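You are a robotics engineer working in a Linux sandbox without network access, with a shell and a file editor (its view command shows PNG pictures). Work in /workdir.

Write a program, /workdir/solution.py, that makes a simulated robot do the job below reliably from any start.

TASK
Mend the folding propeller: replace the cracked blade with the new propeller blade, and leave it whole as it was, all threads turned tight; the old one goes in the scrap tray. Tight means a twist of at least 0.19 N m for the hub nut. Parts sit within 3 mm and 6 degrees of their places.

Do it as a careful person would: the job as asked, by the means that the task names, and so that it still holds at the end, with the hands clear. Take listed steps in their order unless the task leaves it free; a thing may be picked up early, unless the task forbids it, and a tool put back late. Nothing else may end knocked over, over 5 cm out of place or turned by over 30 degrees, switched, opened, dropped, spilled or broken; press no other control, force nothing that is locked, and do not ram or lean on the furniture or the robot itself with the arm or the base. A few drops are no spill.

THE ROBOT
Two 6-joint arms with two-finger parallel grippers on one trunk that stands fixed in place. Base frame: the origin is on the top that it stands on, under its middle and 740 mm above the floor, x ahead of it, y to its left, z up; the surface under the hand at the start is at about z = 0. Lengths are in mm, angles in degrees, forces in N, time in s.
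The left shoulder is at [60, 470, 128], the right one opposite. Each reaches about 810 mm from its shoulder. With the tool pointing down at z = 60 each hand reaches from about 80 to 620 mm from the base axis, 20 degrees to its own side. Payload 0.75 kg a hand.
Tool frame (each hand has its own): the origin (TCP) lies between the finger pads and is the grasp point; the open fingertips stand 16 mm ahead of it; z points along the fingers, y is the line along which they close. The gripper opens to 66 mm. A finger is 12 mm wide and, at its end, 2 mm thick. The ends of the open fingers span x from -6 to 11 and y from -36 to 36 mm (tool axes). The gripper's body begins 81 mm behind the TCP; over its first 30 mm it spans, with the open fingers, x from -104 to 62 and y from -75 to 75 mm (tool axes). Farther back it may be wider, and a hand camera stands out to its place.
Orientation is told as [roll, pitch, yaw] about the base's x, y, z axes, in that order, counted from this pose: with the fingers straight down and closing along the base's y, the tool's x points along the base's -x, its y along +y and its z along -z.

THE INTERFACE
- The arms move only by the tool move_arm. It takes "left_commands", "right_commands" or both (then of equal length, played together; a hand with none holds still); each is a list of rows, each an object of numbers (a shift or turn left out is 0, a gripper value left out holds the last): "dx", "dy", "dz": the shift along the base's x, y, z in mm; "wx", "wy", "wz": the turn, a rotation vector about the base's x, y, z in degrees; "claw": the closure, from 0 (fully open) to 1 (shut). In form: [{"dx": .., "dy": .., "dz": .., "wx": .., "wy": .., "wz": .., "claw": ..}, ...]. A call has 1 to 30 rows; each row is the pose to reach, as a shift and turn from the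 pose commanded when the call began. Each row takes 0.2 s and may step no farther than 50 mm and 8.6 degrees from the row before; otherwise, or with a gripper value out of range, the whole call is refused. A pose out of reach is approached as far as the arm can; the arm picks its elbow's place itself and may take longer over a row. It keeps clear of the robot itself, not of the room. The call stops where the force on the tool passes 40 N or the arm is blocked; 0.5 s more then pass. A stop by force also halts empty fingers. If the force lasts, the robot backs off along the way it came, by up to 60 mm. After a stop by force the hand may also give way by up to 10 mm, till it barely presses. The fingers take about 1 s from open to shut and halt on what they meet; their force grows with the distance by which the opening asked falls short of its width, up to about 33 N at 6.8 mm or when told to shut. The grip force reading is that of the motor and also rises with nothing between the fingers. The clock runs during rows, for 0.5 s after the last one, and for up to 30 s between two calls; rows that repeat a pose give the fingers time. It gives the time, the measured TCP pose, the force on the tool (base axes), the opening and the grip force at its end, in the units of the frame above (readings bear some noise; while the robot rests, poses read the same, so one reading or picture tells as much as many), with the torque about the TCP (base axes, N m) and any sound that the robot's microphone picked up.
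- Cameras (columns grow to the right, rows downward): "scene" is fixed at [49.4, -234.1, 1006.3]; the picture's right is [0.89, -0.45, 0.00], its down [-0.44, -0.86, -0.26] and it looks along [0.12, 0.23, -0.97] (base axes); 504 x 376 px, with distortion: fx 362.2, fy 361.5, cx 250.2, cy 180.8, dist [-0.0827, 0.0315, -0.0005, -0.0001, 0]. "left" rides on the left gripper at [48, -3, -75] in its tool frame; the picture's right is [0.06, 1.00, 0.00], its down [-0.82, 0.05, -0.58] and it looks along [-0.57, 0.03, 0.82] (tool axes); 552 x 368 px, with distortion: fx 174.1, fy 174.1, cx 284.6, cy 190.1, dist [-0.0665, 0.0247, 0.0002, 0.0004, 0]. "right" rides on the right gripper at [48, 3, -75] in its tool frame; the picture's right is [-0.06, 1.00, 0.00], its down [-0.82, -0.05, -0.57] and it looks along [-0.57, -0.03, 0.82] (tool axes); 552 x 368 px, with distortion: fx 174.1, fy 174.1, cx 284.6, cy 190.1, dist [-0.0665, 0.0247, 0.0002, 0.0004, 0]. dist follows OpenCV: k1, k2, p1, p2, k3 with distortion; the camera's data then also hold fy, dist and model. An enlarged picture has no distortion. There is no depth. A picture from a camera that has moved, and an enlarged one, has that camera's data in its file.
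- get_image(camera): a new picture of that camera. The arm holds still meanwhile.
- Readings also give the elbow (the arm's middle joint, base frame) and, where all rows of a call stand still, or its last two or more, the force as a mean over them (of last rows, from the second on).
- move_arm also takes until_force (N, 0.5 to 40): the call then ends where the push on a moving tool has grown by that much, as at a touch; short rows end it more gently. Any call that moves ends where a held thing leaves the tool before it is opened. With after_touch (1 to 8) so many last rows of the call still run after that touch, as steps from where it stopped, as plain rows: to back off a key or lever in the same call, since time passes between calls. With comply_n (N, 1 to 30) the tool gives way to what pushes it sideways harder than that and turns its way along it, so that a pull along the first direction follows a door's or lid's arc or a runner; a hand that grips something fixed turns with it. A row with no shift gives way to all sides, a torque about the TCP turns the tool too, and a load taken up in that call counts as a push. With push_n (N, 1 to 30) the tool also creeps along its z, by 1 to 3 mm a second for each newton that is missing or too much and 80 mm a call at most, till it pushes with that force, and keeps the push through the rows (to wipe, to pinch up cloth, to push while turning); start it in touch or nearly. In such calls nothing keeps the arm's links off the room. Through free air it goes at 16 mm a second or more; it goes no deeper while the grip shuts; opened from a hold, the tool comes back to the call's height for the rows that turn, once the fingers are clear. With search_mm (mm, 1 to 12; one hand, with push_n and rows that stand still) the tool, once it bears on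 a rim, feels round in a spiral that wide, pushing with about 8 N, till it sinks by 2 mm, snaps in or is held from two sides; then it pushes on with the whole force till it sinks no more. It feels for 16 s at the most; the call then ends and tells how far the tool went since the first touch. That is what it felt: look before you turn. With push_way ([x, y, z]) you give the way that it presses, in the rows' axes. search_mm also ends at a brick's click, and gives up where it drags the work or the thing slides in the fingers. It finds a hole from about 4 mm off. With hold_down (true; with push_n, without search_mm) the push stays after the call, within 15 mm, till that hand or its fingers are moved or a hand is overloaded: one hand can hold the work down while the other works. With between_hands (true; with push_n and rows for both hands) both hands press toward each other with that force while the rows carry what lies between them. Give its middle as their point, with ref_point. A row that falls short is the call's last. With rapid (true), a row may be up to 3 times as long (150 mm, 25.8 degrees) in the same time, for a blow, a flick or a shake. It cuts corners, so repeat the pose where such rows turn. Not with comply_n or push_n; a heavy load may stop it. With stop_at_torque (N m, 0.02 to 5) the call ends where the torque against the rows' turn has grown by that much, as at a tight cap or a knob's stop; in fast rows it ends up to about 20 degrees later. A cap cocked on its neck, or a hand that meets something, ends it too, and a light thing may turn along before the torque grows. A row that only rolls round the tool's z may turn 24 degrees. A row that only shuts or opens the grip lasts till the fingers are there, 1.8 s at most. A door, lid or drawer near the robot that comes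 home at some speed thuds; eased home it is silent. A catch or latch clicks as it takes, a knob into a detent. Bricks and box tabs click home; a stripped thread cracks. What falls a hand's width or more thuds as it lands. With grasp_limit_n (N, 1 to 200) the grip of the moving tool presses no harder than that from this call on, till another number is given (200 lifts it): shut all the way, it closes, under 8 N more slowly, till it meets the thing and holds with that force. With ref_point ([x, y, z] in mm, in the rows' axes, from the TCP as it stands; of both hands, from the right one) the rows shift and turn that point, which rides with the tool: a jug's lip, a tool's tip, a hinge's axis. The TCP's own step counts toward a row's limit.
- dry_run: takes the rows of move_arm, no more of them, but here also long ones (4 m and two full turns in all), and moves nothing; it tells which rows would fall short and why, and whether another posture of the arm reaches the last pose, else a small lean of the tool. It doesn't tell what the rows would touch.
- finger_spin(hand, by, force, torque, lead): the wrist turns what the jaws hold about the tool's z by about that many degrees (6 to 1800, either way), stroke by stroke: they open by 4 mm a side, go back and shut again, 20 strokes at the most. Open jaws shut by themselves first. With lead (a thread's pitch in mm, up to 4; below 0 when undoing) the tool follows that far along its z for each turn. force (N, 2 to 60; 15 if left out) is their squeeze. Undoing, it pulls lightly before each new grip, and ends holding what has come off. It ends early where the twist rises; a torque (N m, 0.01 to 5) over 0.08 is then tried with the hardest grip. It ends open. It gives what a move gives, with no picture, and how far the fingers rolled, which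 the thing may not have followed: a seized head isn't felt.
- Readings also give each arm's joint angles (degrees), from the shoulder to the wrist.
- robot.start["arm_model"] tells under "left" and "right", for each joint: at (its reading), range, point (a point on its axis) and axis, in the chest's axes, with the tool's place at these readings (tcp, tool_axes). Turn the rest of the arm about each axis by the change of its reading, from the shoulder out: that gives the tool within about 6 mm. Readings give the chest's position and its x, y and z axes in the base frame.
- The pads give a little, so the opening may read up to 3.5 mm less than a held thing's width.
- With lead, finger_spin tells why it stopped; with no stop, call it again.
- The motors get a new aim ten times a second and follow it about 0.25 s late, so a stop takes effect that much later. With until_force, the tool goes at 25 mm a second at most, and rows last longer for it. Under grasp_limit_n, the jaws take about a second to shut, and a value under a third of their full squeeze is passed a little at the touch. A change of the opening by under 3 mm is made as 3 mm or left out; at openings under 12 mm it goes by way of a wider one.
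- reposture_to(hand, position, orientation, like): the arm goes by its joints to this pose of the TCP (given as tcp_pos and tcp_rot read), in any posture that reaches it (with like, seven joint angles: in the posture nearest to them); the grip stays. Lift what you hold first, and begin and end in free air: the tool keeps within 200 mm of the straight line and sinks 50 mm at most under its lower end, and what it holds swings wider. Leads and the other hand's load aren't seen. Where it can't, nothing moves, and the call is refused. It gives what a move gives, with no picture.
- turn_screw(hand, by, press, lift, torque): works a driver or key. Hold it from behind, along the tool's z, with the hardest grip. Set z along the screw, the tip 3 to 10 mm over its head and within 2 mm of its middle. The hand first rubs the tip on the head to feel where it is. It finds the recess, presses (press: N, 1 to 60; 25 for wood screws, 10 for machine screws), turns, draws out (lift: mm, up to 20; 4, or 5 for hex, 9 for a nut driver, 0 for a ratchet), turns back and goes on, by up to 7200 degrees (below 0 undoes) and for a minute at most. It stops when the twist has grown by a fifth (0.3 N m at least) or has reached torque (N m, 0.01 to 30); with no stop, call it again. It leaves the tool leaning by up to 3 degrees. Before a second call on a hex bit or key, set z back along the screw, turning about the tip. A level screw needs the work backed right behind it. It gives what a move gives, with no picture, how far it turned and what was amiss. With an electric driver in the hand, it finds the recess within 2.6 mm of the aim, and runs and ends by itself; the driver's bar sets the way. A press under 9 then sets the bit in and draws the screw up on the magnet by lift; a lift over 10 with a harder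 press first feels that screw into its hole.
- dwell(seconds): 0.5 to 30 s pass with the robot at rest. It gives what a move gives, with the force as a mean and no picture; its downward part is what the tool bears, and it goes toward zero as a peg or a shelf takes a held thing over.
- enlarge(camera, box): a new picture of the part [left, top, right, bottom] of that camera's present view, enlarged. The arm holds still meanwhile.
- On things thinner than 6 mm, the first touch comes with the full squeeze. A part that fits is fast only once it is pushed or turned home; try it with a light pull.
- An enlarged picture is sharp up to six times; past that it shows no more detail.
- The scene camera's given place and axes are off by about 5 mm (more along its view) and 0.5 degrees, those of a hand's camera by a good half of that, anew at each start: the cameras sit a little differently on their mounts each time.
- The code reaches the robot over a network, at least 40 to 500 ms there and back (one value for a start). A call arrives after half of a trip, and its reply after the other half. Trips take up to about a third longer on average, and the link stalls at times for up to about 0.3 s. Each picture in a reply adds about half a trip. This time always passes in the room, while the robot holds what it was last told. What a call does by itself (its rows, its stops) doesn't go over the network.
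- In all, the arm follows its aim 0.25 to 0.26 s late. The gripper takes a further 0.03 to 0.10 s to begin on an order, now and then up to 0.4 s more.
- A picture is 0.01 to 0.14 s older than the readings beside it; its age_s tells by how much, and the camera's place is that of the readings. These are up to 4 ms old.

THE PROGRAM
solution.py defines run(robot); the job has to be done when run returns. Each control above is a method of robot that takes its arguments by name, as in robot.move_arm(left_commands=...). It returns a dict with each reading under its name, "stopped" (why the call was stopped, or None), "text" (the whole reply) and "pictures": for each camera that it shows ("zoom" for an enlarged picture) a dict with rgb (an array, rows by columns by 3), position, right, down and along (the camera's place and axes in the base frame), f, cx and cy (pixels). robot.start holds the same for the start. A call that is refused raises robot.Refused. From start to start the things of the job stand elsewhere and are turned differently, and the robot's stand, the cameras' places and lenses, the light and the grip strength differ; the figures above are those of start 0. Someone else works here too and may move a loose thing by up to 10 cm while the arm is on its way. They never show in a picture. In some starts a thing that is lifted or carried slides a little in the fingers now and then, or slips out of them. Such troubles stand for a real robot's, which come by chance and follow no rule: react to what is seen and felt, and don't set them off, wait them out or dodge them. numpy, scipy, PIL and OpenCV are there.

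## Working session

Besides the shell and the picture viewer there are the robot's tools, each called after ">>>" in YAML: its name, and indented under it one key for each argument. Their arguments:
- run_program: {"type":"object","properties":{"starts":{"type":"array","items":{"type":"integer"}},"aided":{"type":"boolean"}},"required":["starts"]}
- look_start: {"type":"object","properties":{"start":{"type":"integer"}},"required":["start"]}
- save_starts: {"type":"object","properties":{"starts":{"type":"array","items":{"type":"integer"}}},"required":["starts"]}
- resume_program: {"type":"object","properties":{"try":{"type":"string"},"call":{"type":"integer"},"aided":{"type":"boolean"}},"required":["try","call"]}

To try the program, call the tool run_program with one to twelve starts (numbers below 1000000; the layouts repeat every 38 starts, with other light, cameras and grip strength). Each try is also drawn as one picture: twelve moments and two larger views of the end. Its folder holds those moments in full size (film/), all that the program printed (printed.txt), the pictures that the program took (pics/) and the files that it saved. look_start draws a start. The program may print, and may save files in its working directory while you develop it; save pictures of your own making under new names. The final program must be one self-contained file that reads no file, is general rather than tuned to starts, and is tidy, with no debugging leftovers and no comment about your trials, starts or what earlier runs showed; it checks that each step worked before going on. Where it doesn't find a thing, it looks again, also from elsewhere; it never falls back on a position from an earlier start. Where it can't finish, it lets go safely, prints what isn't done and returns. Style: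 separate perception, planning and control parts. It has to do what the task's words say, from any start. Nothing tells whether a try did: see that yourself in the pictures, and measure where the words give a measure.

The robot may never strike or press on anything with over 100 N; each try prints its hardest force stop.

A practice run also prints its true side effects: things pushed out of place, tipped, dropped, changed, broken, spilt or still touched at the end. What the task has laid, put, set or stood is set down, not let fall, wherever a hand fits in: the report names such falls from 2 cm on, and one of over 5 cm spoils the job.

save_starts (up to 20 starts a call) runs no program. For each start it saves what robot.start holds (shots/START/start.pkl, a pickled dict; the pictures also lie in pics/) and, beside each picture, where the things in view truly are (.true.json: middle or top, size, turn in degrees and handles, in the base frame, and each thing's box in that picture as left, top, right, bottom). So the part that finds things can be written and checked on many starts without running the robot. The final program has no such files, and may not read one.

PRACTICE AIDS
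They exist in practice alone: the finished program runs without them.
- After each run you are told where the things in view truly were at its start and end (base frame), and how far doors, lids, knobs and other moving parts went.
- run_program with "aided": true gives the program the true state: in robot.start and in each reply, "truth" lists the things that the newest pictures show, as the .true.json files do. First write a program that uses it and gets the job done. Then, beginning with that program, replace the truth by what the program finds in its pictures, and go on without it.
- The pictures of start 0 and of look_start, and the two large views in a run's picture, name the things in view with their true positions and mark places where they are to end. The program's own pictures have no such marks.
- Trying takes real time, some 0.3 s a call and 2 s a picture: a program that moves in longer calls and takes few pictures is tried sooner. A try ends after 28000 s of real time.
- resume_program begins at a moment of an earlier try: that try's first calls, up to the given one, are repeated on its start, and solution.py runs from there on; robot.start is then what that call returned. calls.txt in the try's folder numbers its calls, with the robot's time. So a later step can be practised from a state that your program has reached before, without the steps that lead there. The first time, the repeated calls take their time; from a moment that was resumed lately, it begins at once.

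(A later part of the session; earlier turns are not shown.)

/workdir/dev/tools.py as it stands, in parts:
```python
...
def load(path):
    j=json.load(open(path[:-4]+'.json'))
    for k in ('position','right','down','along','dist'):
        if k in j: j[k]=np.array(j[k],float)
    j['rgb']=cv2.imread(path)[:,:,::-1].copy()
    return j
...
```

```bash
cd /workdir; ls; ls dev runs; cat b.sh; wc -l dev/*.py; cat dev/p0_geom.py dev/p1_vision.py
```

```text
__pycache__
b.sh
dev
mont.py
pics
runs
shots
solution.py
start0
summ.py
dev:
base.py
bundle.pkl
chain.py
dbg.py
e1.py
e2.py
e3.py
e4.py
e5.py
m1.py
m2.py
m3.py
m4.py
m5.py
m6.py
p0_geom.py
p1_vision.py
p2_shapes.py
p4_arm.py
t1.py
tools.py
v1.py
x0.py

runs:
003_start4
004_start4
005_start4
006_start3
006_start34
007_start3
007_start34
008_start3
#!/bin/bash
cd /workdir/dev; cat p0_geom.py p1_vision.py p2_shapes.py p4_arm.py dbg.py "$@" > ../solution.py; python3 -m py_compile ../solution.py
   48 dev/base.py
   19 dev/chain.py
   34 dev/dbg.py
   32 dev/e1.py
   30 dev/e2.py
   34 dev/e3.py
   36 dev/e4.py
   23 dev/e5.py
   26 dev/m1.py
   43 dev/m2.py
   43 dev/m3.py
   14 dev/m4.py
   59 dev/m5.py
  127 dev/m6.py
   80 dev/p0_geom.py
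  268 dev/p1_vision.py
   49 dev/p2_shapes.py
  216 dev/p4_arm.py
   12 dev/t1.py
   21 dev/tools.py
  109 dev/v1.py
   35 dev/x0.py
 1358 total
import copy
from collections import namedtuple

import cv2
import numpy as np
from scipy.spatial.transform import Rotation

# ============================================================================
# Geometry. A pose is a 4 x 4 matrix; lengths are in mm, angles in degrees.
# ============================================================================

X, Y, Z = np.eye(3)
FINGERS_DOWN = np.diag([-1.0, 1.0, -1.0])


def turn(vector):
    return Rotation.from_rotvec(np.asarray(vector, float), degrees=True).as_matrix()


def turn_vector(rotation):
    return Rotation.from_matrix(rotation).as_rotvec(degrees=True)


def pose(place=(0, 0, 0), rotation=None):
    out = np.eye(4)
    out[:3, 3] = place
    if rotation is not None:
        out[:3, :3] = rotation
    return out


def flat_pose(place, yaw=0.0):
    return pose(place, turn(yaw * Z))


def tool_pose(place, yaw=0.0):
    """The tool with its fingers straight down."""
    return pose(place, turn(yaw * Z) @ FINGERS_DOWN)


def inverse(p):
    return pose(-p[:3, :3].T @ p[:3, 3], p[:3, :3].T)


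def carry(p, points):
    return np.asarray(points, float) @ p[:3, :3].T + p[:3, 3]


def shifted(p, shift):
    return pose(p[:3, 3] + shift, p[:3, :3])


def gap(goal, now):
    """Shift and turn that take one pose to the other, as six numbers."""
    return np.r_[goal[:3, 3] - now[:3, 3], turn_vector(goal[:3, :3] @ now[:3, :3].T)]


def stepped(p, step):
    return pose(p[:3, 3] + step[:3], turn(step[3:]) @ p[:3, :3])


def norm(vector):
    return float(np.linalg.norm(vector))


def unit(vectors):
    return vectors / np.maximum(np.linalg.norm(vectors, axis=-1, keepdims=True), 1e-9)


def wrap(angle, period=360.0):
    return (angle + period / 2) % period - period / 2


def yaw_of(p):
    return float(np.degrees(np.arctan2(p[1, 0], p[0, 0])))


def tilt_of(p):
    return float(np.degrees(np.arccos(np.clip(p[2, 2], -1, 1))))


# ============================================================================
# Perception: pictures, colours, and fitting a shape's outline to a picture
# ============================================================================

TABLE_COLOUR = np.array([122.0, 152.0, 132.0])


def ramp(value, low, high):
    return np.clip((value - low) / (high - low), 0, 1)


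def chroma(rgb):
    logs = np.log(rgb + 6.0)
    return logs[..., 0] - logs[..., 1], logs[..., 2] - logs[..., 1]


def colours(rgb):
    """How well each pixel matches each of the job's materials, from 0 to 1."""
    red, blue = chroma(rgb)
    light = rgb.max(-1)
    green = -red - blue
    bluish = ramp(blue - red, 0.45, 0.9) * ramp(blue, 0.05, 0.2)
    warm = ramp(-blue, 0.15, 0.3) * ramp(light, 60, 90)
    return {
        "table": ramp(green, 0.14, 0.24) * ramp(-red, 0.02, 0.1) * ramp(blue, 0.06, -0.02)
        * ramp(-blue, 0.5, 0.35) * ramp(light, 35, 55),
        "orange": warm * ramp(red, 0.28, 0.45) * ramp(red + blue, 0.55, 0.35),
        "wood": warm * ramp(red, 0.02, 0.1) * ramp(red, 0.45, 0.3) * ramp(-blue, 1.0, 0.75),
        "red": ramp(red, 0.45, 0.65) * ramp(red + blue, 0.35, 0.55) * ramp(light, 35, 55),
        "blue": bluish,
        "pale": ramp(np.hypot(red, blue), 0.3, 0.17) * ramp(green, 0.24, 0.14) * ramp(light, 75, 105),
        "dark": ramp(light, 100, 75) * (1 - bluish),
        "light": ramp(light, 85, 110),
    }


def balanced(rgb):
    """The picture with the camera's cast and exposure taken out, by the table top's colour."""
    rgb = rgb.astype(np.float32)
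    few = rgb[::4, ::4].reshape(-1, 3)
    red, blue = chroma(few)
    top = (red < -0.1) & (red > -0.45) & (blue < -0.03) & (blue > -0.35) & (few[:, 1] > 70)
    if top.mean() < 0.03:
        return rgb
    gain = TABLE_COLOUR / np.median(few[top], 0)
    return rgb * (gain * np.clip(gain[1], 0.8, 1.4) / gain[1]).astype(np.float32)


class View:
    """One picture and its camera. 'camera' is the best known pose of that camera."""

    def __init__(self, picture):
        axes = np.column_stack([picture["right"], picture["down"], picture["along"]])
        self.camera = pose(picture["position"], Rotation.from_matrix(axes).as_matrix())
        self.focal = np.array([picture["f"], picture.get("fy", picture["f"])], float)
        self.centre = np.array([picture["cx"], picture["cy"]], float)
        self.dist = np.array(picture.get("dist", np.zeros(5)), float)
        self.image = cv2.GaussianBlur(balanced(np.asarray(picture["rgb"])), (0, 0), 0.6)
        self.size = np.array(self.image.shape[1::-1])
        self.hidden = np.zeros(self.image.shape[:2], np.uint8)

    def pixels(self, points):
        local = carry(inverse(self.camera), points)
        xy = local[..., :2] / np.maximum(local[..., 2:], 1.0)
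        x, y = xy[..., 0], xy[..., 1]
        r2 = np.minimum(x * x + y * y, 4.0)
        k1, k2, p1, p2, k3 = self.dist
        radial = 1 + r2 * (k1 + r2 * (k2 + r2 * k3))
        bent = np.stack([x * radial + 2 * p1 * x * y + p2 * (r2 + 2 * x * x),
                         y * radial + p1 * (r2 + 2 * y * y) + 2 * p2 * x * y], -1)
        return bent * self.focal + self.centre

    def lookup(self, layer, pixels):
        flat = np.clip(pixels.reshape(-1, pixels.shape[-2], 2), -9, 9999).astype(np.float32)
        found = cv2.remap(layer, flat, None, cv2.INTER_LINEAR, borderMode=cv2.BORDER_REPLICATE)
        return found.reshape(pixels.shape[:-1] + layer.shape[2:])

    def shows(self, pixels):
        inside = np.all((pixels > 1) & (pixels < self.size - 2), -1)
        return inside & (self.lookup(self.hidden, pixels) == 0)

    def hide(self, pixels, margin=0):
        """Marks the convex patch round these pixels as covered by something nearer."""
        patch = cv2.convexHull(np.clip(pixels, -9999, 9999).round().astype(np.int32))
        cv2.fillConvexPoly(self.hidden, patch, 255)
        if margin:
            cv2.polylines(self.hidden, [patch], True, 255, int(2 * margin) + 1)

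    def scale(self, point):
        """Pixels to a millimetre at this point."""
        return self.focal[0] / max(carry(inverse(self.camera), point)[2], 1.0)


def ring(radius, z, centre=(0, 0), count=40):
    angle = np.arange(count) * 2 * np.pi / count
    return np.c_[centre[0] + radius * np.cos(angle), centre[1] + radius * np.sin(angle), np.full(count, z)]


def lathe(profile, centre=(0, 0)):
    return np.vstack([ring(radius, z, centre) for radius, z in profile])


def slab(length, width, heights, corner=0.0):
    arc = np.linspace(0, np.pi / 2, 6 if corner else 1)
    return np.array([(sx * (length / 2 - corner) + corner * np.cos(t),
                      sy * (width / 2 - corner) + corner * np.sin(t), z)
                     for k, (sx, sy) in enumerate([(1, 1), (-1, 1), (-1, -1), (1, -1)])
                     for t in arc + k * np.pi / 2 for z in heights])


class Contour:
    """A line that parts one material (on its inner side) from others."""

    def __init__(self, vertices, inside, outside, step, keep=None, weight=1.0):
        self.vertices = np.asarray(vertices, float)
        self.inside, self.outside = inside.split(), outside.split()
        self.step, self.keep, self.weight = step, keep, weight
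        self.place = pose()

    def at(self, place, weight=1.0):
        moved = copy.copy(self)
        moved.place, moved.weight = place @ self.place, self.weight * weight
        return moved

    def line(self, eye):
        return self.vertices

    def outline(self, eye):
        """Evenly spread points of the line as seen from eye, and its direction at each."""
        line = self.line(carry(inverse(self.place), eye))
        legs = np.diff(line, axis=0)
        ends = np.r_[0, np.cumsum(np.linalg.norm(legs, axis=1))]
        marks = np.arange(self.step / 2, ends[-1], self.step)
        leg = np.searchsorted(ends, marks, "right") - 1
        ways = unit(legs)[leg]
        points = line[leg] + ways * (marks - ends[leg])[:, None]
        kept = self.keep(points) if self.keep else slice(None)
        return carry(self.place, points[kept]), ways[kept] @ self.place[:3, :3].T


class Solid(Contour):
    """The silhouette of a convex body."""

    def line(self, eye):
        rays = unit(self.vertices - eye)
        ahead = unit(rays.mean(0))
        for _ in range(40):
            widest = rays[np.argmin(rays @ ahead)]
            if widest @ ahead > 0.2:
                break
            ahead = unit(ahead + 0.2 * widest)
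        side = unit(np.cross(ahead, X if abs(ahead[0]) < 0.8 else Y))
        flat = np.c_[rays @ side, rays @ np.cross(ahead, side)] / np.maximum(rays @ ahead, 0.01)[:, None]
        loop = cv2.convexHull((flat * 1000).astype(np.float32), returnPoints=False)[:, 0]
        return self.vertices[np.r_[loop, loop[0]]]


class Loft(Contour):
    """The silhouette of a long body, given as cross-sections along its x."""

    def line(self, eye):
        rays, (dy, dz) = self.vertices - eye, -eye[1:]
        angle = np.arctan2(dy * rays[..., 2] - dz * rays[..., 1], dy * rays[..., 1] + dz * rays[..., 2])
        k = np.arange(len(rays))
        return np.vstack([self.vertices[k, angle.argmax(1)], self.vertices[k, angle.argmin(1)][::-1]])


def find_edges(view, contour, place, reach):
    """Looks across a contour, up to reach pixels to either side, for its change of material.

    Gives the contour's points in view, the pixels of the edges found, their normals and their weights."""
    points, ways = contour.outline(carry(inverse(place), view.camera[:3, 3]))
    at = view.pixels(carry(place, points))
    seen = view.shows(at) if len(at) else []
    if not np.any(seen):
        return np.zeros((0, 3)), np.zeros((0, 2)), np.zeros((0, 2)), np.zeros(0)
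    points, at = points[seen], at[seen]
    way = unit(view.pixels(carry(place, points + 0.1 * ways[seen])) - at)
    normal = np.c_[way[:, 1], -way[:, 0]]
    steps = np.arange(-2 * round(reach) - 8, 2 * round(reach) + 9) / 2
    spots = at[:, None] + steps[None, :, None] * normal[:, None]
    rgb = sum(view.lookup(view.image, spots + k * way[:, None]) for k in (-0.8, 0, 0.8)) / 3
    kinds, shown = colours(rgb), view.shows(spots)
    inner = np.max([kinds[k] for k in contour.inside], 0) * shown
    outer = np.max([kinds[k] for k in contour.outside], 0) * shown * (1 - inner)
    slope = np.linalg.norm(np.gradient(rgb, axis=1), axis=-1)
    middle = np.arange(8, len(steps) - 8)
    fits = (inner[:, middle - 3] + inner[:, middle - 5]) * (outer[:, middle + 3] + outer[:, middle + 5]) / 4
    best = (fits * slope[:, middle] * np.exp(-0.5 * (steps[middle] / reach) ** 2)).argmax(1)
    window = middle[best][:, None] + np.arange(-3, 4)
    peak = np.take_along_axis(slope, window, 1)
    sharp = peak[:, 3] / np.maximum(peak.max(1), 1e-6)
    weight = ramp(fits[np.arange(len(at)), best], 0.25, 0.6) * ramp(peak[:, 3], 1.5, 4) * ramp(sharp, 0.5, 0.8)
    peak = np.maximum(peak - 0.5 * peak.max(1, keepdims=True), 0) + 1e-9
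    offset = (peak * steps[window]).sum(1) / peak.sum(1)
    return points, at + offset[:, None] * normal, normal, weight


Fit = namedtuple("Fit", "pose support count doubt")


def fit(views, shape, guess, spread, reach=6.0, start=None):
    """The pose near guess at which the shape's contours lie on the edges in the views.

    spread: how far the guess may be off, in three shifts and three turns. reach: how far to look, in mm.
    The result also tells the share and number of points that met an edge, and the doubt left in the pose."""
    spread = np.asarray(spread, float)
    step = np.zeros(6) if start is None else gap(start, guess)
    for stage in (1.0, 0.7, 0.45, 0.25, 0.1, 0.0, 0.0):
        place, edges = stepped(guess, step), []
        for view in views:
            width = float(np.clip(reach * stage * view.scale(place[:3, 3]), 2.0, 30.0))
            found = [find_edges(view, contour, place, width) for contour in shape]
            trust = np.concatenate([np.full(len(f[0]), c.weight) for c, f in zip(shape, found)])
            noise = max(0.3 + view.focal[0] / 3000, width / 6)
            edges.append((view, noise, trust, *map(np.concatenate, zip(*found))))
        weight = np.concatenate([e[-1] for e in edges])
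        trust = np.concatenate([e[2] for e in edges])

        def misses(trial):
            moved = stepped(guess, trial)
            return np.concatenate([((view.pixels(carry(moved, points)) - spots) * normals).sum(1) / noise
                                   for view, noise, _, points, spots, normals, _ in edges])

        for _ in range(4):
            miss = misses(step)
            slopes = np.array([(misses(step + 0.01 * axis) - miss) / 0.01 for axis in np.eye(6)]).T
            share = 0.25 * weight * trust / (1 + miss ** 2)
            stiffness = slopes.T @ (slopes * share[:, None]) + np.diag(spread ** -2.0)
            step = step - np.linalg.solve(stiffness, slopes.T @ (share * miss) + step / spread ** 2)
    met = int(np.sum((weight > 0.3) & (np.abs(misses(step)) < 2.5)))
    return Fit(stepped(guess, step), met / max(len(weight), 1), met, np.sqrt(np.diag(np.linalg.inv(stiffness))))


def top_view(view, z, middle, radius, cell):
    """The colours on the level z round a point as a map (rows along x), and which cells are in view."""
    offsets = np.arange(-round(radius / cell), round(radius / cell) + 1) * cell
    xs, ys = np.meshgrid(middle[0] + offsets, middle[1] + offsets, indexing="ij")
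    points = np.stack([xs, ys, np.full_like(xs, z)], -1)
    spots = view.pixels(points)
    local = carry(inverse(view.camera), points)
    shown = view.shows(spots) & (local[..., 2] > 0.45 * np.linalg.norm(local, axis=-1))
    return {k: v * shown for k, v in colours(view.lookup(view.image, spots)).items()}, shown, points


def search(view, material, outlines, z, middle, radius, yaws, cell=2.5, most=3):
    """The level poses, best first, at which a footprint is filled with a material and its border is not."""
    half = int(max(np.linalg.norm(o[:, :2], axis=1).max() for o in outlines) / cell) + 5
    maps, shown, points = top_view(view, z, middle, radius + half * cell, cell)
    paint = np.max([maps[k] for k in material.split()], 0).astype(np.float32)
    scores = []
    for yaw in yaws:
        inside = np.zeros((2 * half + 1,) * 2, np.uint8)
        for outline in outlines:
            corners = carry(flat_pose((0, 0, 0), yaw), outline)[:, 1::-1] / cell + half
            cv2.fillPoly(inside, [np.round(corners * 16).astype(np.int32)], 1, shift=4)
        border = cv2.dilate(inside, np.ones((9, 9))) - cv2.dilate(inside, np.ones((3, 3)))
        kernel = (inside / inside.sum() - border / border.sum()).astype(np.float32)
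        scores.append(cv2.matchTemplate(paint, kernel, cv2.TM_CCORR))
    scores, found = np.array(scores), []
    for _ in range(most):
        k, row, column = np.unravel_index(scores.argmax(), scores.shape)
        found.append((float(scores[k, row, column]), flat_pose(points[row + half, column + half], yaws[k])))
        near = max(half // 3, 4)
        scores[:, max(row - near, 0):row + near + 1, max(column - near, 0):column + near + 1] = -1
    return found
```

```bash
cd /workdir; cat dev/p2_shapes.py dev/p4_arm.py
```

```text
# ============================================================================
# Perception: the shapes of the things. The stand's origin is on the table under
# the shaft, its y along the blades; a part's origin is under its middle (a
# blade's under its hole), with x along the part.
# ============================================================================

PIN_OFFSET = 26.0
BLADE_SEAT, BAR_SEAT, NUT_SEAT, SPINNER_SEAT = 45.0, 53.0, 62.0, 62.0
REST_HEIGHT, REST_MIDDLE = 24.0, 75.0

BLADE_SECTIONS = [(12, 8.4, 8), (20, 8.7, 8), (28, 10.9, 6), (38, 14.2, 3), (50, 16.8, 1.4), (62, 18.2, 1.2),
                  (74, 18.9, 1), (86, 17.9, 1), (100, 16.8, 1), (115, 14.6, 1), (130, 12.6, 1), (142, 10.1, 0.8),
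                  (152, 7.7, 0.6), (159, 4.8, 0.5), (163.5, 1.4, 0.5)]
BLADE_BODY = np.array([[(x, -half, 0), (x, half, 0), (x, half, top), (x, -half, top)]
                       for x, half, top in BLADE_SECTIONS])
BLADE_ROOT = lathe([(10.45, 0), (10.45, 8)])
BAR_BODY = slab(73.7, 23.6, (0, 9), 7.0)
SPINNER_BODY = lathe([(18.1, 0), (18.1, 24), (16.8, 30), (14.3, 35), (11, 39), (8, 42), (4.5, 44.5), (1, 46)])

BLADE_WING = Loft(BLADE_BODY, "orange", "table pale wood red dark", 2.0)
BLADE = [BLADE_WING,
         Solid(BLADE_ROOT, "orange", "table pale wood red dark", 1.0, keep=lambda p: p[:, 0] < 6),
         Solid(ring(3.0, 8), "dark pale table wood", "orange", 0.8)]
BAR = [Solid(BAR_BODY, "blue", "table pale orange dark wood red", 1.2)]
SPINNER = [Solid(SPINNER_BODY, "pale", "table blue orange dark wood red", 1.2)]
REST = [Solid(slab(199, 89.7, [8.2]), "wood", "table", 4.0)]
PLATE = [Solid(slab(79.8, 300, [6.8]), "pale", "table", 3.0)]

# A finger's silhouette, in the tool's frame with the jaws shut.
FINGER_EDGE = np.array([(11.8, 13.65, -4), (9.0, 1.4, 16), (9.0, 0, 16), (-1.2, 0, 16), (-8.45, 2.0, -4)])


def finger_edges(opening):
    edge = FINGER_EDGE + opening / 2 * Y
    return edge[::-1], edge * (1, -1, 1)


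def placed(shape, place, weight=1.0):
    return [contour.at(place, weight) for contour in shape]


def blade_seat(side):
    """A blade's pose on the stand; side is +1 for the pin towards the stand's +y, else -1."""
    return flat_pose((0, side * PIN_OFFSET, BLADE_SEAT), side * 90)


BLADE_FOOTPRINT = np.vstack([BLADE_BODY[:, 0], BLADE_BODY[::-1, 1], ring(10.45, 0, count=12)[2:11]])


# ============================================================================
# Control: the arms
# ============================================================================

JOINT_PLAY = np.array([0.17, 1.1, 0.5, 0.17, 0.3, 0.27])
JOINT_ERROR = np.array([1.0, 1.5, 1.5, 3.0, 3.0, 3.0])
FULL_OPENING = 66.0
ROW_KEYS = ("dx", "dy", "dz", "wx", "wy", "wz")


class Trouble(Exception):
    """A step did not work."""


class Chain:
    """An arm's kinematics, from the robot's own description."""

    def __init__(self, model, chest):
        self.used = [k for k, axis in enumerate(model["axis"]) if norm(axis) > 0.5]
        self.at = np.array(model["at"])[self.used]
        self.range = np.array(model["range"])[self.used]
        self.points = np.array(model["point"])[self.used] + chest
        self.axes = unit(np.array(model["axis"])[self.used])
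        axes = Rotation.from_matrix(np.array(model["tool_axes"]).T).as_matrix()
        self.tool = pose(np.array(model["tcp"]) + chest, axes)
        self.shoulder = self.points[1]

    def forward(self, joints):
        """The tool's pose and its change for one degree of each joint."""
        link, points, axes = np.eye(4), [], []
        for point, axis, rotation in zip(self.points, self.axes, turn(self.axes * (joints - self.at)[:, None])):
            points.append(carry(link, point))
            axes.append(link[:3, :3] @ axis)
            link = link @ pose(point - rotation @ point, rotation)
        tool, axes = link @ self.tool, np.array(axes)
        return tool, np.vstack([np.radians(np.cross(axes, tool[:3, 3] - points).T), axes.T])

    def solve(self, goal, joints):
        """The joint angles for a pose, from a nearby posture; None where it is out of reach."""
        for _ in range(40):
            tool, slopes = self.forward(joints)
            miss = gap(goal, tool)
            if norm(miss) < 0.003:
                inside = np.all((joints > self.range[:, 0]) & (joints < self.range[:, 1]))
                return joints if inside else None
            step = np.linalg.solve(slopes.T @ slopes + 1e-4 * np.eye(6), slopes.T @ miss)
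            joints = joints + step / max(1.0, np.abs(step).max() / 15)
        return None


class Link:
    """The robot and its newest readings."""

    def __init__(self, robot):
        self.robot, self.readings = robot, robot.start

    def call(self, name, **arguments):
        reply = getattr(self.robot, name)(**arguments)
        if "left_tcp_pos" in reply:
            self.readings = reply
        return reply

    def look(self, camera):
        return View(self.call("get_image", camera=camera)["pictures"][camera])

    def look_closer(self, camera, wide, points):
        """An enlarged view of the part of a wide view that holds these points."""
        spots = wide.pixels(np.asarray(points, float))
        low, high = spots.min(0), spots.max(0)
        half = wide.size / 2 * np.clip(((high - low) / wide.size).max(), 1 / 6, 0.9)
        middle = np.clip((low + high) / 2, half, wide.size - half)
        box = [int(v) for v in (*(middle - half), *(middle + half))]
        view = View(self.call("enlarge", camera=camera, box=box)["pictures"]["zoom"])
        view.camera = wide.camera
        return view


class Arm:
    """Moves one hand by its true pose, allowing for the joints' play and for the errors of their readings."""

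    def __init__(self, link, side):
        self.link, self.side = link, side
        self.sign = 1 if side == "left" else -1
        start = link.readings
        self.chain = Chain(start["arm_model"][side], np.array(start["chest position"]))
        self.lead = np.zeros(6)
        self.joint_error, self.tool_error = np.zeros(6), np.zeros(6)
        self.mount = inverse(self.read_pose) @ View(start["pictures"][side]).camera
        self.mount_known = False

    def reading(self, name):
        return self.link.readings[f"{self.side}_{name}"]

    @property
    def read_pose(self):
        rotation = Rotation.from_euler("xyz", self.reading("tcp_rot"), degrees=True).as_matrix()
        return pose(self.reading("tcp_pos"), rotation @ FINGERS_DOWN)

    @property
    def joints(self):
        rough = np.array(self.reading("joint angles"))[self.chain.used]
        fine = self.chain.solve(self.read_pose, rough)
        return rough if fine is None else fine

    @property
    def pose(self):
        return stepped(self.chain.forward(self.joints + self.joint_error)[0], self.tool_error)

    @property
    def opening(self):
        return self.reading("gripper_width")

    def set_true_pose(self, true):
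        """Takes a measured pose of the tool as the truth, and puts the readings' error down to the joints."""
        joints = self.joints
        tool, slopes = self.chain.forward(joints)
        scale = np.array([2.0, 2.0, 2.0, 0.3, 0.3, 0.3])
        slopes = slopes / scale[:, None]
        self.joint_error = np.linalg.solve(slopes.T @ slopes + np.diag(JOINT_ERROR ** -2.0),
                                           slopes.T @ (gap(true, tool) / scale))
        self.tool_error = gap(true, self.chain.forward(joints + self.joint_error)[0])

    def joints_along(self, poses):
        """The joint readings at which the tool is truly at these poses; None where one is out of reach."""
        joints, path = self.joints + self.joint_error, []
        for goal in poses:
            joints = self.chain.solve(stepped(goal, -self.tool_error), joints)
            if joints is None:
                return None
            path.append(joints - self.joint_error)
        return path

    def play(self, path, **options):
        """Sends a path of joint readings. Each joint's aim leads it by its play, in the way it has to go."""
        start = previous = self.joints
        aim, lead, rows = self.chain.forward(start + self.lead)[0], self.lead, []
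        for joints in path:
            limit = np.maximum(JOINT_PLAY, np.abs(lead) * (lead * (joints - previous) >= 0))
            lead = np.clip(lead + (joints - previous) * JOINT_PLAY / 0.04, -limit, limit)
            rows.append(dict(zip(ROW_KEYS, map(float, gap(self.chain.forward(joints + lead)[0], aim)))))
            previous = joints
        reply = self.link.call("move_arm", **{f"{self.side}_commands": rows}, **options)
        now = self.joints
        if reply["stopped"]:
            self.lead = np.zeros(6)
            return reply
        lead = lead + previous - now
        slid = (np.abs(now - start) > 0.25) & (np.abs(previous - start) > 0.1) & (lead * (now - start) > 0)
        self.lead = np.clip(lead, -JOINT_PLAY * np.where(slid, 1.15, 2.0), JOINT_PLAY * np.where(slid, 1.15, 2.0))
        return reply

    def move(self, *goals, pace=25.0, **options):
        """Goes through the poses in straight lines, at pace mm a row. Tells why it stopped, if it did."""
        poses, last = [], self.pose
        for goal in goals:
            step = gap(goal, last)
            rows = int(np.ceil(max(norm(step[:3]) / pace, norm(step[3:]) / min(6.5, pace / 2), 1e-6)))
            poses += [stepped(last, step * k / rows) for k in range(1, rows + 1)]
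            last = goal
        path = self.joints_along(poses)
        if path is None:
            raise Trouble(f"the {self.side} hand cannot reach {np.round(last[:3, 3])}")
        for first in range(0, len(path), 30):
            stopped = self.play(path[first:first + 30], **options)["stopped"]
            if stopped:
                return stopped
        return None

    def settle(self, goal, within=0.6, point=(0, 0, 16), height=None, angle=0.6, tries=8):
        """Nudges the joints till a point of the tool is where the goal has it. Tells whether it got there."""
        point = pose(point)
        allowed = np.array([within, within, height or 1.5 * within, angle, angle, angle])
        for attempt in range(tries + 1):
            now = self.pose
            miss = gap(goal @ point, now @ point) / allowed
            if max(norm(miss[:2]), abs(miss[2]), norm(miss[3:5]), abs(miss[5])) < 1:
                return True
            if attempt == tries:
                return False
            joints = self.joints
            slopes = self.chain.forward(joints + self.joint_error)[1]
            slopes[:3] += np.radians(np.cross(slopes[3:].T, now[:3, :3] @ point[:3, 3]).T)
            self.play([joints + fewest_joints(slopes / allowed[:, None], miss)])

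    def open_to(self, opening):
        self.link.call("move_arm", **{f"{self.side}_commands": [{"claw": 1 - opening / FULL_OPENING}]})

    def shut(self, force=200):
        self.link.call("move_arm", **{f"{self.side}_commands": [{"claw": 1.0}] * 2}, grasp_limit_n=force)

    def look(self):
        view = self.link.look(self.side)
        view.camera = self.pose @ self.mount
        return view

    def hide_fingers(self, view):
        for edge in finger_edges(max(self.opening, 0.0)):
            spots = view.pixels(carry(view.camera @ inverse(self.mount), edge))
            far = [spots[k] + 900 * unit(spots[k] - spots[j]) for k, j in ((0, 1), (-1, -2))]
            view.hide(np.vstack([spots, far]), margin=1 + view.focal[0] / 300)


def fewest_joints(slopes, miss):
    """A joint step that takes most of the miss away and stirs as few joints as it can: each may stick or jump."""
    scatter = np.sum((slopes * np.array([0.07, 0.15, 0.13, 0.07, 0.09, 0.09])) ** 2, 0)
    best_cost, best = np.inf, None
    for choice in range(1, 64):
        used = [k for k in range(6) if choice >> k & 1]
        step = np.zeros(6)
        step[used] = np.linalg.lstsq(slopes[:, used], miss, rcond=None)[0]
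        cost = norm(slopes @ step - miss) ** 2 + 0.5 * scatter[used].sum() + 0.02 * norm(step) ** 2
        if cost < best_cost:
            best_cost, best = cost, step
    return best
```

```bash
cd /workdir; cat dev/dbg.py dev/x0.py dev/e5.py dev/tools.py mont.py; ls runs/008_start3 runs/008_start3/pics | head -120; cat runs/008_start3/log.txt | tail -80
```

```text
import pickle, os
np.set_printoptions(precision=2, suppress=True, linewidth=170)
_LOG=open('log.txt','w'); _N=[0]; _REC=[]; _L=[None]
def log(*a):
    _LOG.write(f"#{_N[0]} "+' '.join(f'{x:.2f}' if isinstance(x,(float,np.floating)) else str(x) for x in a)+'\n'); _LOG.flush()
def six(p):
    R=p[:3,:3]
    if R[2,2]<0: R=R@FINGERS_DOWN
    return np.r_[p[:3,3],Rotation.from_matrix(R).as_euler('xyz',degrees=True)]
_call=Link.call
def _logged(self,name,**kw):
    r=_call(self,name,**kw); _N[0]+=1; _L[0]=r
    _REC.append((name,kw,{k:v for k,v in r.items() if k!='pictures'}))
    if r.get('stopped'): log('STOPPED',r['stopped'])
    return r
Link.call=_logged
def st(a,tag=''):
    log(tag,a.side,six(a.pose),'F',a.reading('force'),'T',a.reading('torque'),'w',a.opening,'g',a.reading('grasp_force'))
def truth(*names):
    for t in _L[0].get('truth') or []:
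        if 'centre' in t and any(n in t['name'] for n in names): log('   truth',t['name'],t['centre'],t['yaw'],t['tilt'])
def extra(r): log('   text:',' | '.join(l for l in r['text'].split('\n') if not l.startswith(('left','right','chest','time'))))
def keep(tag,view,*items):
    im=np.clip(view.image,0,255).astype(np.uint8)[:,:,::-1].copy()
    v=copy.copy(view); v.image=v.image.astype(np.float16)
    pickle.dump((v.__dict__,[p for s,p in items]),open(f'v{_N[0]:03d}_{tag}.pkl','wb'))
    for shape,place in items:
        for c in shape:
            pts=c.outline(carry(inverse(place),view.camera[:3,3]))[0]
            if len(pts):
                for u in view.pixels(carry(place,pts))[::2]:
                    if abs(u).max()<2000: cv2.circle(im,tuple(np.round(u*8).astype(int)),5,(255,0,255),-1,cv2.LINE_AA,3)
    cv2.imwrite(f'v{_N[0]:03d}_{tag}.png',im)
def done(): pickle.dump(_REC,open('rec.pkl','wb'))
def stand_shape(sides=(1,-1)):
    s=list(PLATE)
    for k in sides: s+=placed([BLADE_WING],blade_seat(k),0.5)
    return s
def find_stand(view,middle,radius,yaws):
    foot=[carry(blade_seat(k),BLADE_FOOTPRINT) for k in (1,-1)]
    sc,p=search(view,'orange',foot,BLADE_SEAT,middle,radius,yaws,most=1)[0]
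    log('search',sc,six(p))
    return shifted(p,-BLADE_SEAT*Z)
def calib(arm,wide):
    tool=wide.camera@inverse(arm.mount)
    z=arm.link.look_closer(arm.side,wide,carry(tool,np.vstack(finger_edges(arm.opening))))
    vs=[copy.copy(wide),z]
    for v in vs: v.camera=arm.mount
    f=fit(vs,[Contour(e,'dark','light',0.7) for e in finger_edges(arm.opening)],pose(),[3,3,3,.3,.3,.3],8)
    log('mount',gap(f.pose,pose()),f.support)
    arm.mount=inverse(f.pose)@arm.mount; wide.camera=arm.pose@arm.mount
def fix(arm,S,shape,first=False,tag='fix'):
    v=arm.look(); g=S
    if first: calib(arm,v)
    arm.hide_fingers(v)
    if first: g=find_stand(v,S[:3,3],40,yaw_of(S)+np.arange(-10,11,2.))
    f=fit([v],shape,g,[15,15,15,4,4,4] if first else [3,3,3,1,1,1],14 if first else 4)
    keep(tag,v,(shape,f.pose))
    old=arm.pose; arm.set_true_pose(S@inverse(f.pose)@old); v.camera=arm.pose@arm.mount
    log(tag,gap(arm.pose,old),f.support,f.count,f.doubt)
    return v
def begin(robot):
    link=Link(robot); L,R=Arm(link,'left'),Arm(link,'right')
    w=View(robot.start['pictures']['scene'])
    S=find_stand(w,(220,0),200,np.arange(-88,90,4.))
    z=link.look_closer('scene',w,carry(S,slab(100,400,(0,100))))
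    f=fit([z],stand_shape()+placed(BAR,flat_pose((0,0,BAR_SEAT),90)),S,[10,10,10,.5,.5,4],8)
    log('scene',six(f.pose),f.support); S=flat_pose(f.pose[:3,3]*[1,1,0],yaw_of(f.pose))
    return link,L,R,S
def run(robot):
  try:
    link,L,R,S=begin(robot)
    a,o=(L,R) if S[1,3]>-20 else (R,L)
    o.move(tool_pose((330,o.sign*470,270)))
    yaw=-90*a.sign
    at=lambda z,x=0,y=0,yw=yaw:S@tool_pose((x,y,z),yw)
    a.move(at(190)); st(a)
    sh=stand_shape()+placed(BAR,flat_pose((0,0,BAR_SEAT),90))+placed(SPINNER,pose((0,0,SPINNER_SEAT)))
    fix(a,S,sh,True)
    a.move(at(135)); st(a); fix(a,S,sh)
    n=_N[0]; log(a.settle(at(135)),_N[0]-n); st(a); fix(a,S,sh)
    for z in (120,105,88):
        a.move(at(z),pace=5); st(a,'moved')
        n=_N[0]; log(a.settle(at(z)),_N[0]-n); st(a); v=fix(a,S,sh)
    a.shut(); st(a,'shut'); extra(link.readings); fix(a,S,sh)
    log('CHECKPOINT')
    for z in (90,93,96,100,106,120,140):
        a.move(at(z),pace=2); st(a,'lift'); truth('spinner','nut'); extra(link.readings)
    v=fix(a,S,stand_shape())
    a.move(at(140,70,0)); v=fix(a,S,stand_shape())
    w=link.look('scene'); keep('scene',link.look_closer('scene',w,carry(S,slab(100,100,(0,100))))); truth('spinner','nut')
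  finally: done()
import numpy as np, cv2, json, pickle, glob
from scipy.spatial.transform import Rotation as Rot
np.set_printoptions(precision=2, suppress=True, linewidth=170)
def load(path):
    j=json.load(open(path[:-4]+'.json'))
    for k in ('position','right','down','along','dist'):
        if k in j: j[k]=np.array(j[k],float)
    j['rgb']=cv2.imread(path)[:,:,::-1].copy()
    return j
def crop(path,out,box,s=4,grid=10):
    im=cv2.imread(path); x0,y0,x1,y1=box
    c=cv2.resize(im[y0:y1,x0:x1],None,fx=s,fy=s,interpolation=cv2.INTER_CUBIC)
    cv2.imwrite(out,c)
def scatter(x,y,title='',w=300,h=260,c=None):
    im=np.full((h,w,3),255,np.uint8); x=np.array(x,float);y=np.array(y,float)
    x0,x1,y0,y1=x.min(),x.max()+1e-9,y.min(),y.max()+1e-9
    f=lambda a,b:(int(20+(a-x0)/(x1-x0)*(w-40)),int(h-20-(b-y0)/(y1-y0)*(h-45)))
    cv2.line(im,f(0,y0),f(0,y1),(200,200,200)); cv2.line(im,f(x0,0),f(x1,0),(200,200,200))
    for k,(a,b) in enumerate(zip(x,y)): cv2.circle(im,f(a,b),2,(200,0,0) if c is None else [(200,0,0),(0,0,200),(0,150,0),(0,150,200),(200,0,200)][int(c[k])%5],-1)
    cv2.putText(im,f'{title} x[{x0:.2f},{x1:.2f}] y[{y0:.2f},{y1:.2f}]',(2,12),0,0.38,(0,0,0),1)
    return im
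import sys,cv2,numpy as np
def mont(files,out,cols=3,scale=1.0):
    ims=[cv2.imread(f) for f in files]
    h=max(i.shape[0] for i in ims); w=max(i.shape[1] for i in ims)
    o=[]
    for f,i in zip(files,ims):
        c=np.zeros((h,w,3),np.uint8); c[:i.shape[0],:i.shape[1]]=i
        cv2.putText(c,f.split('/')[-1][:-4],(3,14),0,0.5,(0,255,255),1)
        o.append(c)
    while len(o)%cols: o.append(np.zeros((h,w,3),np.uint8))
    m=np.vstack([np.hstack(o[i:i+cols]) for i in range(0,len(o),cols)])
    if scale!=1: m=cv2.resize(m,None,fx=scale,fy=scale,interpolation=cv2.INTER_AREA if scale<1 else cv2.INTER_CUBIC)
    cv2.imwrite(out,m)
if __name__=='__main__':
    mont(sys.argv[4:],sys.argv[1],int(sys.argv[2]),float(sys.argv[3]))
runs/008_start3:
calls.txt
film
film.png
log.txt
pics
printed.txt
rec.pkl
solution.py
v005_fix.pkl
v005_fix.png
v007_fix.pkl
v007_fix.png
v013_fix.pkl
v013_fix.png
v021_fix.pkl
v021_fix.png
v031_fix.pkl
v031_fix.png
v036_fix.pkl
v036_fix.png
v038_fix.pkl
v038_fix.png
v046_fix.pkl
v046_fix.png
v048_fix.pkl
v048_fix.png
v050_scene.pkl
v050_scene.png

runs/008_start3/pics:
000_left.json
000_left.png
000_right.json
000_right.png
000_scene.json
000_scene.png
001_zoom.json
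001_zoom.png
005_left.json
005_left.png
006_zoom.json
006_zoom.png
008_left.json
008_left.png
015_left.json
015_left.png
024_left.json
024_left.png
036_left.json
036_left.png
042_left.json
042_left.png
044_left.json
044_left.png
054_left.json
054_left.png
056_left.json
056_left.png
057_scene.json
057_scene.png
058_zoom.json
058_zoom.png
#0 search 0.79 [217.5  60.   45.    0.    0.    0. ]
#1 scene [220.38  59.73  -6.92   0.07   0.11  -0.74] 0.86
#3  left [219.4  60.2 184.8  -1.1   0.5 -91. ] F [-6.5, 16.8, -7.2] T [-0.01, 0.02, 0.01] w 66.10 g 0.10
#5 mount [-1.7   0.54  0.9   0.13 -0.33 -0.1 ] 1.00
#5 search 0.48 [227.88  57.23  45.     0.     0.     1.26]
#5 fix [ 1.18 10.23  0.19 -2.33  3.01 -1.33] 0.75 555 [0.08 0.23 0.37 0.16 0.09 0.05]
#6  left [220.28  62.1  130.42  -0.46   0.7  -91.22] F [1.3, -3.9, 6.2] T [0.28, 0.2, -0.02] w 66.10 g 0.00
#7 fix [-0.02  0.68 -0.6   0.14 -0.14  0.12] 0.64 460 [0.06 0.2  0.3  0.15 0.07 0.04]
#12 True 5
#12  left [220.23  59.16 135.1    0.09   0.09 -90.71] F [5.6, -18.4, 2.8] T [0.35, 0.0, 0.0] w 66.10 g 0.10
#13 fix [-0.73  0.31 -0.48 -0.13  0.14  0.02] 0.70 502 [0.07 0.19 0.24 0.14 0.07 0.04]
#14 moved left [219.4   60.29 115.47  -0.34   0.45 -90.63] F [0.3, -3.5, 6.8] T [0.33, 0.16, 0.07] w 66.10 g 0.00
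#20 True 6
#20  left [220.2   60.05 120.21  -0.23   0.15 -90.66] F [-5.5, 13.2, -1.8] T [-0.3, -0.2, 0.02] w 66.10 g 0.00
#21 fix [ 0.65 -0.28  0.55  0.02 -0.12 -0.07] 0.64 454 [0.06 0.19 0.28 0.14 0.07 0.04]
#22 moved left [220.65  58.96 104.87  -0.08   0.18 -90.67] F [1.8, -3.2, 6.4] T [0.34, 0.13, 0.0] w 66.10 g 0.00
#30 False 8
#30  left [220.69  60.43 105.69   0.14  -0.1  -90.56] F [5.9, -15.5, -0.6] T [0.26, 0.12, 0.06] w 66.10 g 0.00
#31 fix [-0.07 -0.7   1.05 -0.09 -0.04 -0.05] 0.59 415 [0.06 0.18 0.21 0.14 0.07 0.04]
#32 moved left [219.7   61.4   86.92  -0.05  -0.21 -90.9 ] F [1.3, -3.4, 6.0] T [0.32, 0.22, 0.09] w 66.10 g 0.00
#35 True 3
#35  left [220.26  59.43  88.08  -0.17  -0.11 -90.73] F [-5.7, 15.9, -2.7] T [-0.26, -0.21, -0.06] w 66.10 g 0.00
#36 fix [ 0.04  0.63 -1.63 -0.02  0.06  0.06] 0.51 361 [0.06 0.17 0.19 0.13 0.06 0.04]
#37 shut left [220.5   59.87  86.63  -0.14  -0.11 -90.48] F [-4.6, 13.1, 0.3] T [-0.24, -0.31, -0.01] w 35.10 g 32.40
#37    text: 
#38 fix [ 0.12  0.05 -0.03  0.07  0.11  0.1 ] 0.46 274 [0.07 0.18 0.22 0.13 0.08 0.05]
#38 CHECKPOINT
#39 lift left [220.11  59.82  89.43  -0.13  -0.17 -91.1 ] F [0.2, 2.8, -8.4] T [-0.34, 0.03, 0.03] w 35.10 g 32.80
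#39    truth spinner [214.0, 50.0, 89.0] -91.00 0
#39    text: heard: pop
#40 lift left [219.88  59.83  92.79   0.23   0.06 -91.06] F [0.0, 1.1, -10.0] T [-0.33, -0.06, -0.02] w 35.10 g 32.90
#40    truth spinner [214.0, 50.0, 92.0] -91.00 0
#40    text: 
#41 lift left [220.29  59.22  96.62  -0.06  -0.16 -90.88] F [0.0, 0.8, -9.5] T [-0.32, -0.21, -0.07] w 35.10 g 32.60
#41    truth spinner [215.0, 49.0, 96.0] -91.00 0
#41    text: 
#42 lift left [220.47  59.16 100.37  -0.09  -0.05 -90.62] F [-1.7, 1.3, -8.9] T [-0.37, -0.11, -0.05] w 35.10 g 33.50
#42    truth spinner [215.0, 49.0, 99.0] -90.00 0
#42    text: 
#43 lift left [220.89  58.04 107.5   -0.1   -0.07 -91.  ] F [-0.1, 1.9, -9.6] T [-0.35, -0.09, 0.02] w 35.10 g 32.90
#43    truth spinner [215.0, 48.0, 107.0] -91.00 0
#43    text: 
#44 lift left [221.32  58.51 122.9    0.38  -0.25 -91.05] F [0.0, 2.2, -9.2] T [-0.36, 0.0, -0.06] w 35.10 g 33.30
#44    truth spinner [216.0, 49.0, 122.0] -91.00 1
#44    text: 
#45 lift left [221.55  57.29 144.57   0.12  -0.15 -90.58] F [-0.3, 3.6, -8.9] T [-0.29, -0.14, -0.09] w 35.10 g 32.50
#45    truth spinner [216.0, 48.0, 144.0] -90.00 0
#45    text: 
#46 fix [-0.44 -0.1   1.14  0.3  -0.03 -0.04] 0.55 209 [0.09 0.48 0.4  0.2  0.16 0.06]
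#48 fix [ 0.82 -0.61 -2.18 -0.54  0.35  0.02] 0.58 117 [0.19 0.64 0.49 0.27 0.21 0.16]
#50    truth hub nut [215.0, 50.0, 69.0] -90.00 0
#50    truth spinner [286.0, 47.0, 139.0] -91.00 1
```

```bash
cd /workdir; D=runs/008_start3; python3 mont.py /tmp/m.png 3 1 $D/v005_fix.png $D/v013_fix.png $D/v036_fix.png $D/v046_fix.png $D/v048_fix.png $D/v050_scene.png; python3 - <<'E'
import pickle
r=pickle.load(open('/workdir/runs/008_start3/rec.pkl','rb'))
for t in r[-1][2]['truth']: print(t)
E
```

```text
{'name': 'propeller blade', 'centre': [269.0, 372.0, 28.0], 'size': [175.0, 38.0, 8.0], 'yaw': -5.0, 'tilt': 0, 'foot_top_z': [24.0, 32.0]}
{'name': 'propeller blade', 'centre': [215.0, 153.0, 49.0], 'size': [175.0, 38.0, 8.0], 'yaw': 90.0, 'tilt': 0, 'foot_top_z': [45.0, 53.0]}
{'name': 'clamp bar', 'centre': [215.0, 50.0, 57.0], 'size': [74.0, 24.0, 9.0], 'yaw': -90.0, 'tilt': 0, 'foot_top_z': [53.0, 62.0]}
{'name': 'hub nut', 'centre': [215.0, 50.0, 69.0], 'size': [26.0, 26.0, 15.0], 'yaw': -90.0, 'tilt': 0, 'foot_top_z': [62.0, 77.0]}
{'name': 'spinner', 'centre': [286.0, 47.0, 139.0], 'size': [36.0, 36.0, 46.0], 'yaw': -91.0, 'tilt': 1, 'foot_top_z': [115.0, 162.0]}
{'name': 'cracked blade', 'centre': [215.0, -53.0, 49.0], 'size': [175.0, 38.0, 8.0], 'yaw': -90.0, 'tilt': 0, 'foot_top_z': [45.0, 53.0]}
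{'name': 'scrap tray', 'top': [247.0, -273.0, 4.0], 'size': [90.0, 220.0], 'yaw': -72.0}
{'name': 'leaflet', 'centre': [549.0, 48.0, 133.0], 'size': [420.0, 193.0, 265.0], 'yaw': -94.0, 'tilt': 0, 'foot_top_z': [0.0, 265.0]}
{'name': 'scrap tray', 'centre': [247.0, -273.0, 14.0], 'size': [100.0, 230.0, 28.0], 'yaw': -72.0, 'tilt': 0, 'foot_top_z': [0.0, 28.0]}
{'name': 'field case', 'centre': [570.0, -380.0, 38.0], 'size': [300.0, 210.0, 75.0], 'yaw': -90.0, 'tilt': 0, 'foot_top_z': [0.0, 75.0]}
{'name': 'blade rest', 'centre': [267.0, 372.0, 12.0], 'size': [90.0, 200.0, 24.0], 'yaw': -95.0, 'tilt': 0, 'foot_top_z': [0.0, 24.0]}
{'name': 'copper link', 'centre': [-20.0, -150.0, 8.0], 'size': [42.0, 14.0, 16.0], 'yaw': -90.0, 'tilt': 0, 'foot_top_z': [0.0, 17.0]}
{'name': 'parts bin', 'centre': [550.0, 390.0, 30.0], 'size': [130.0, 230.0, 60.0], 'yaw': -90.0, 'tilt': 0, 'foot_top_z': [0.0, 60.0]}
```

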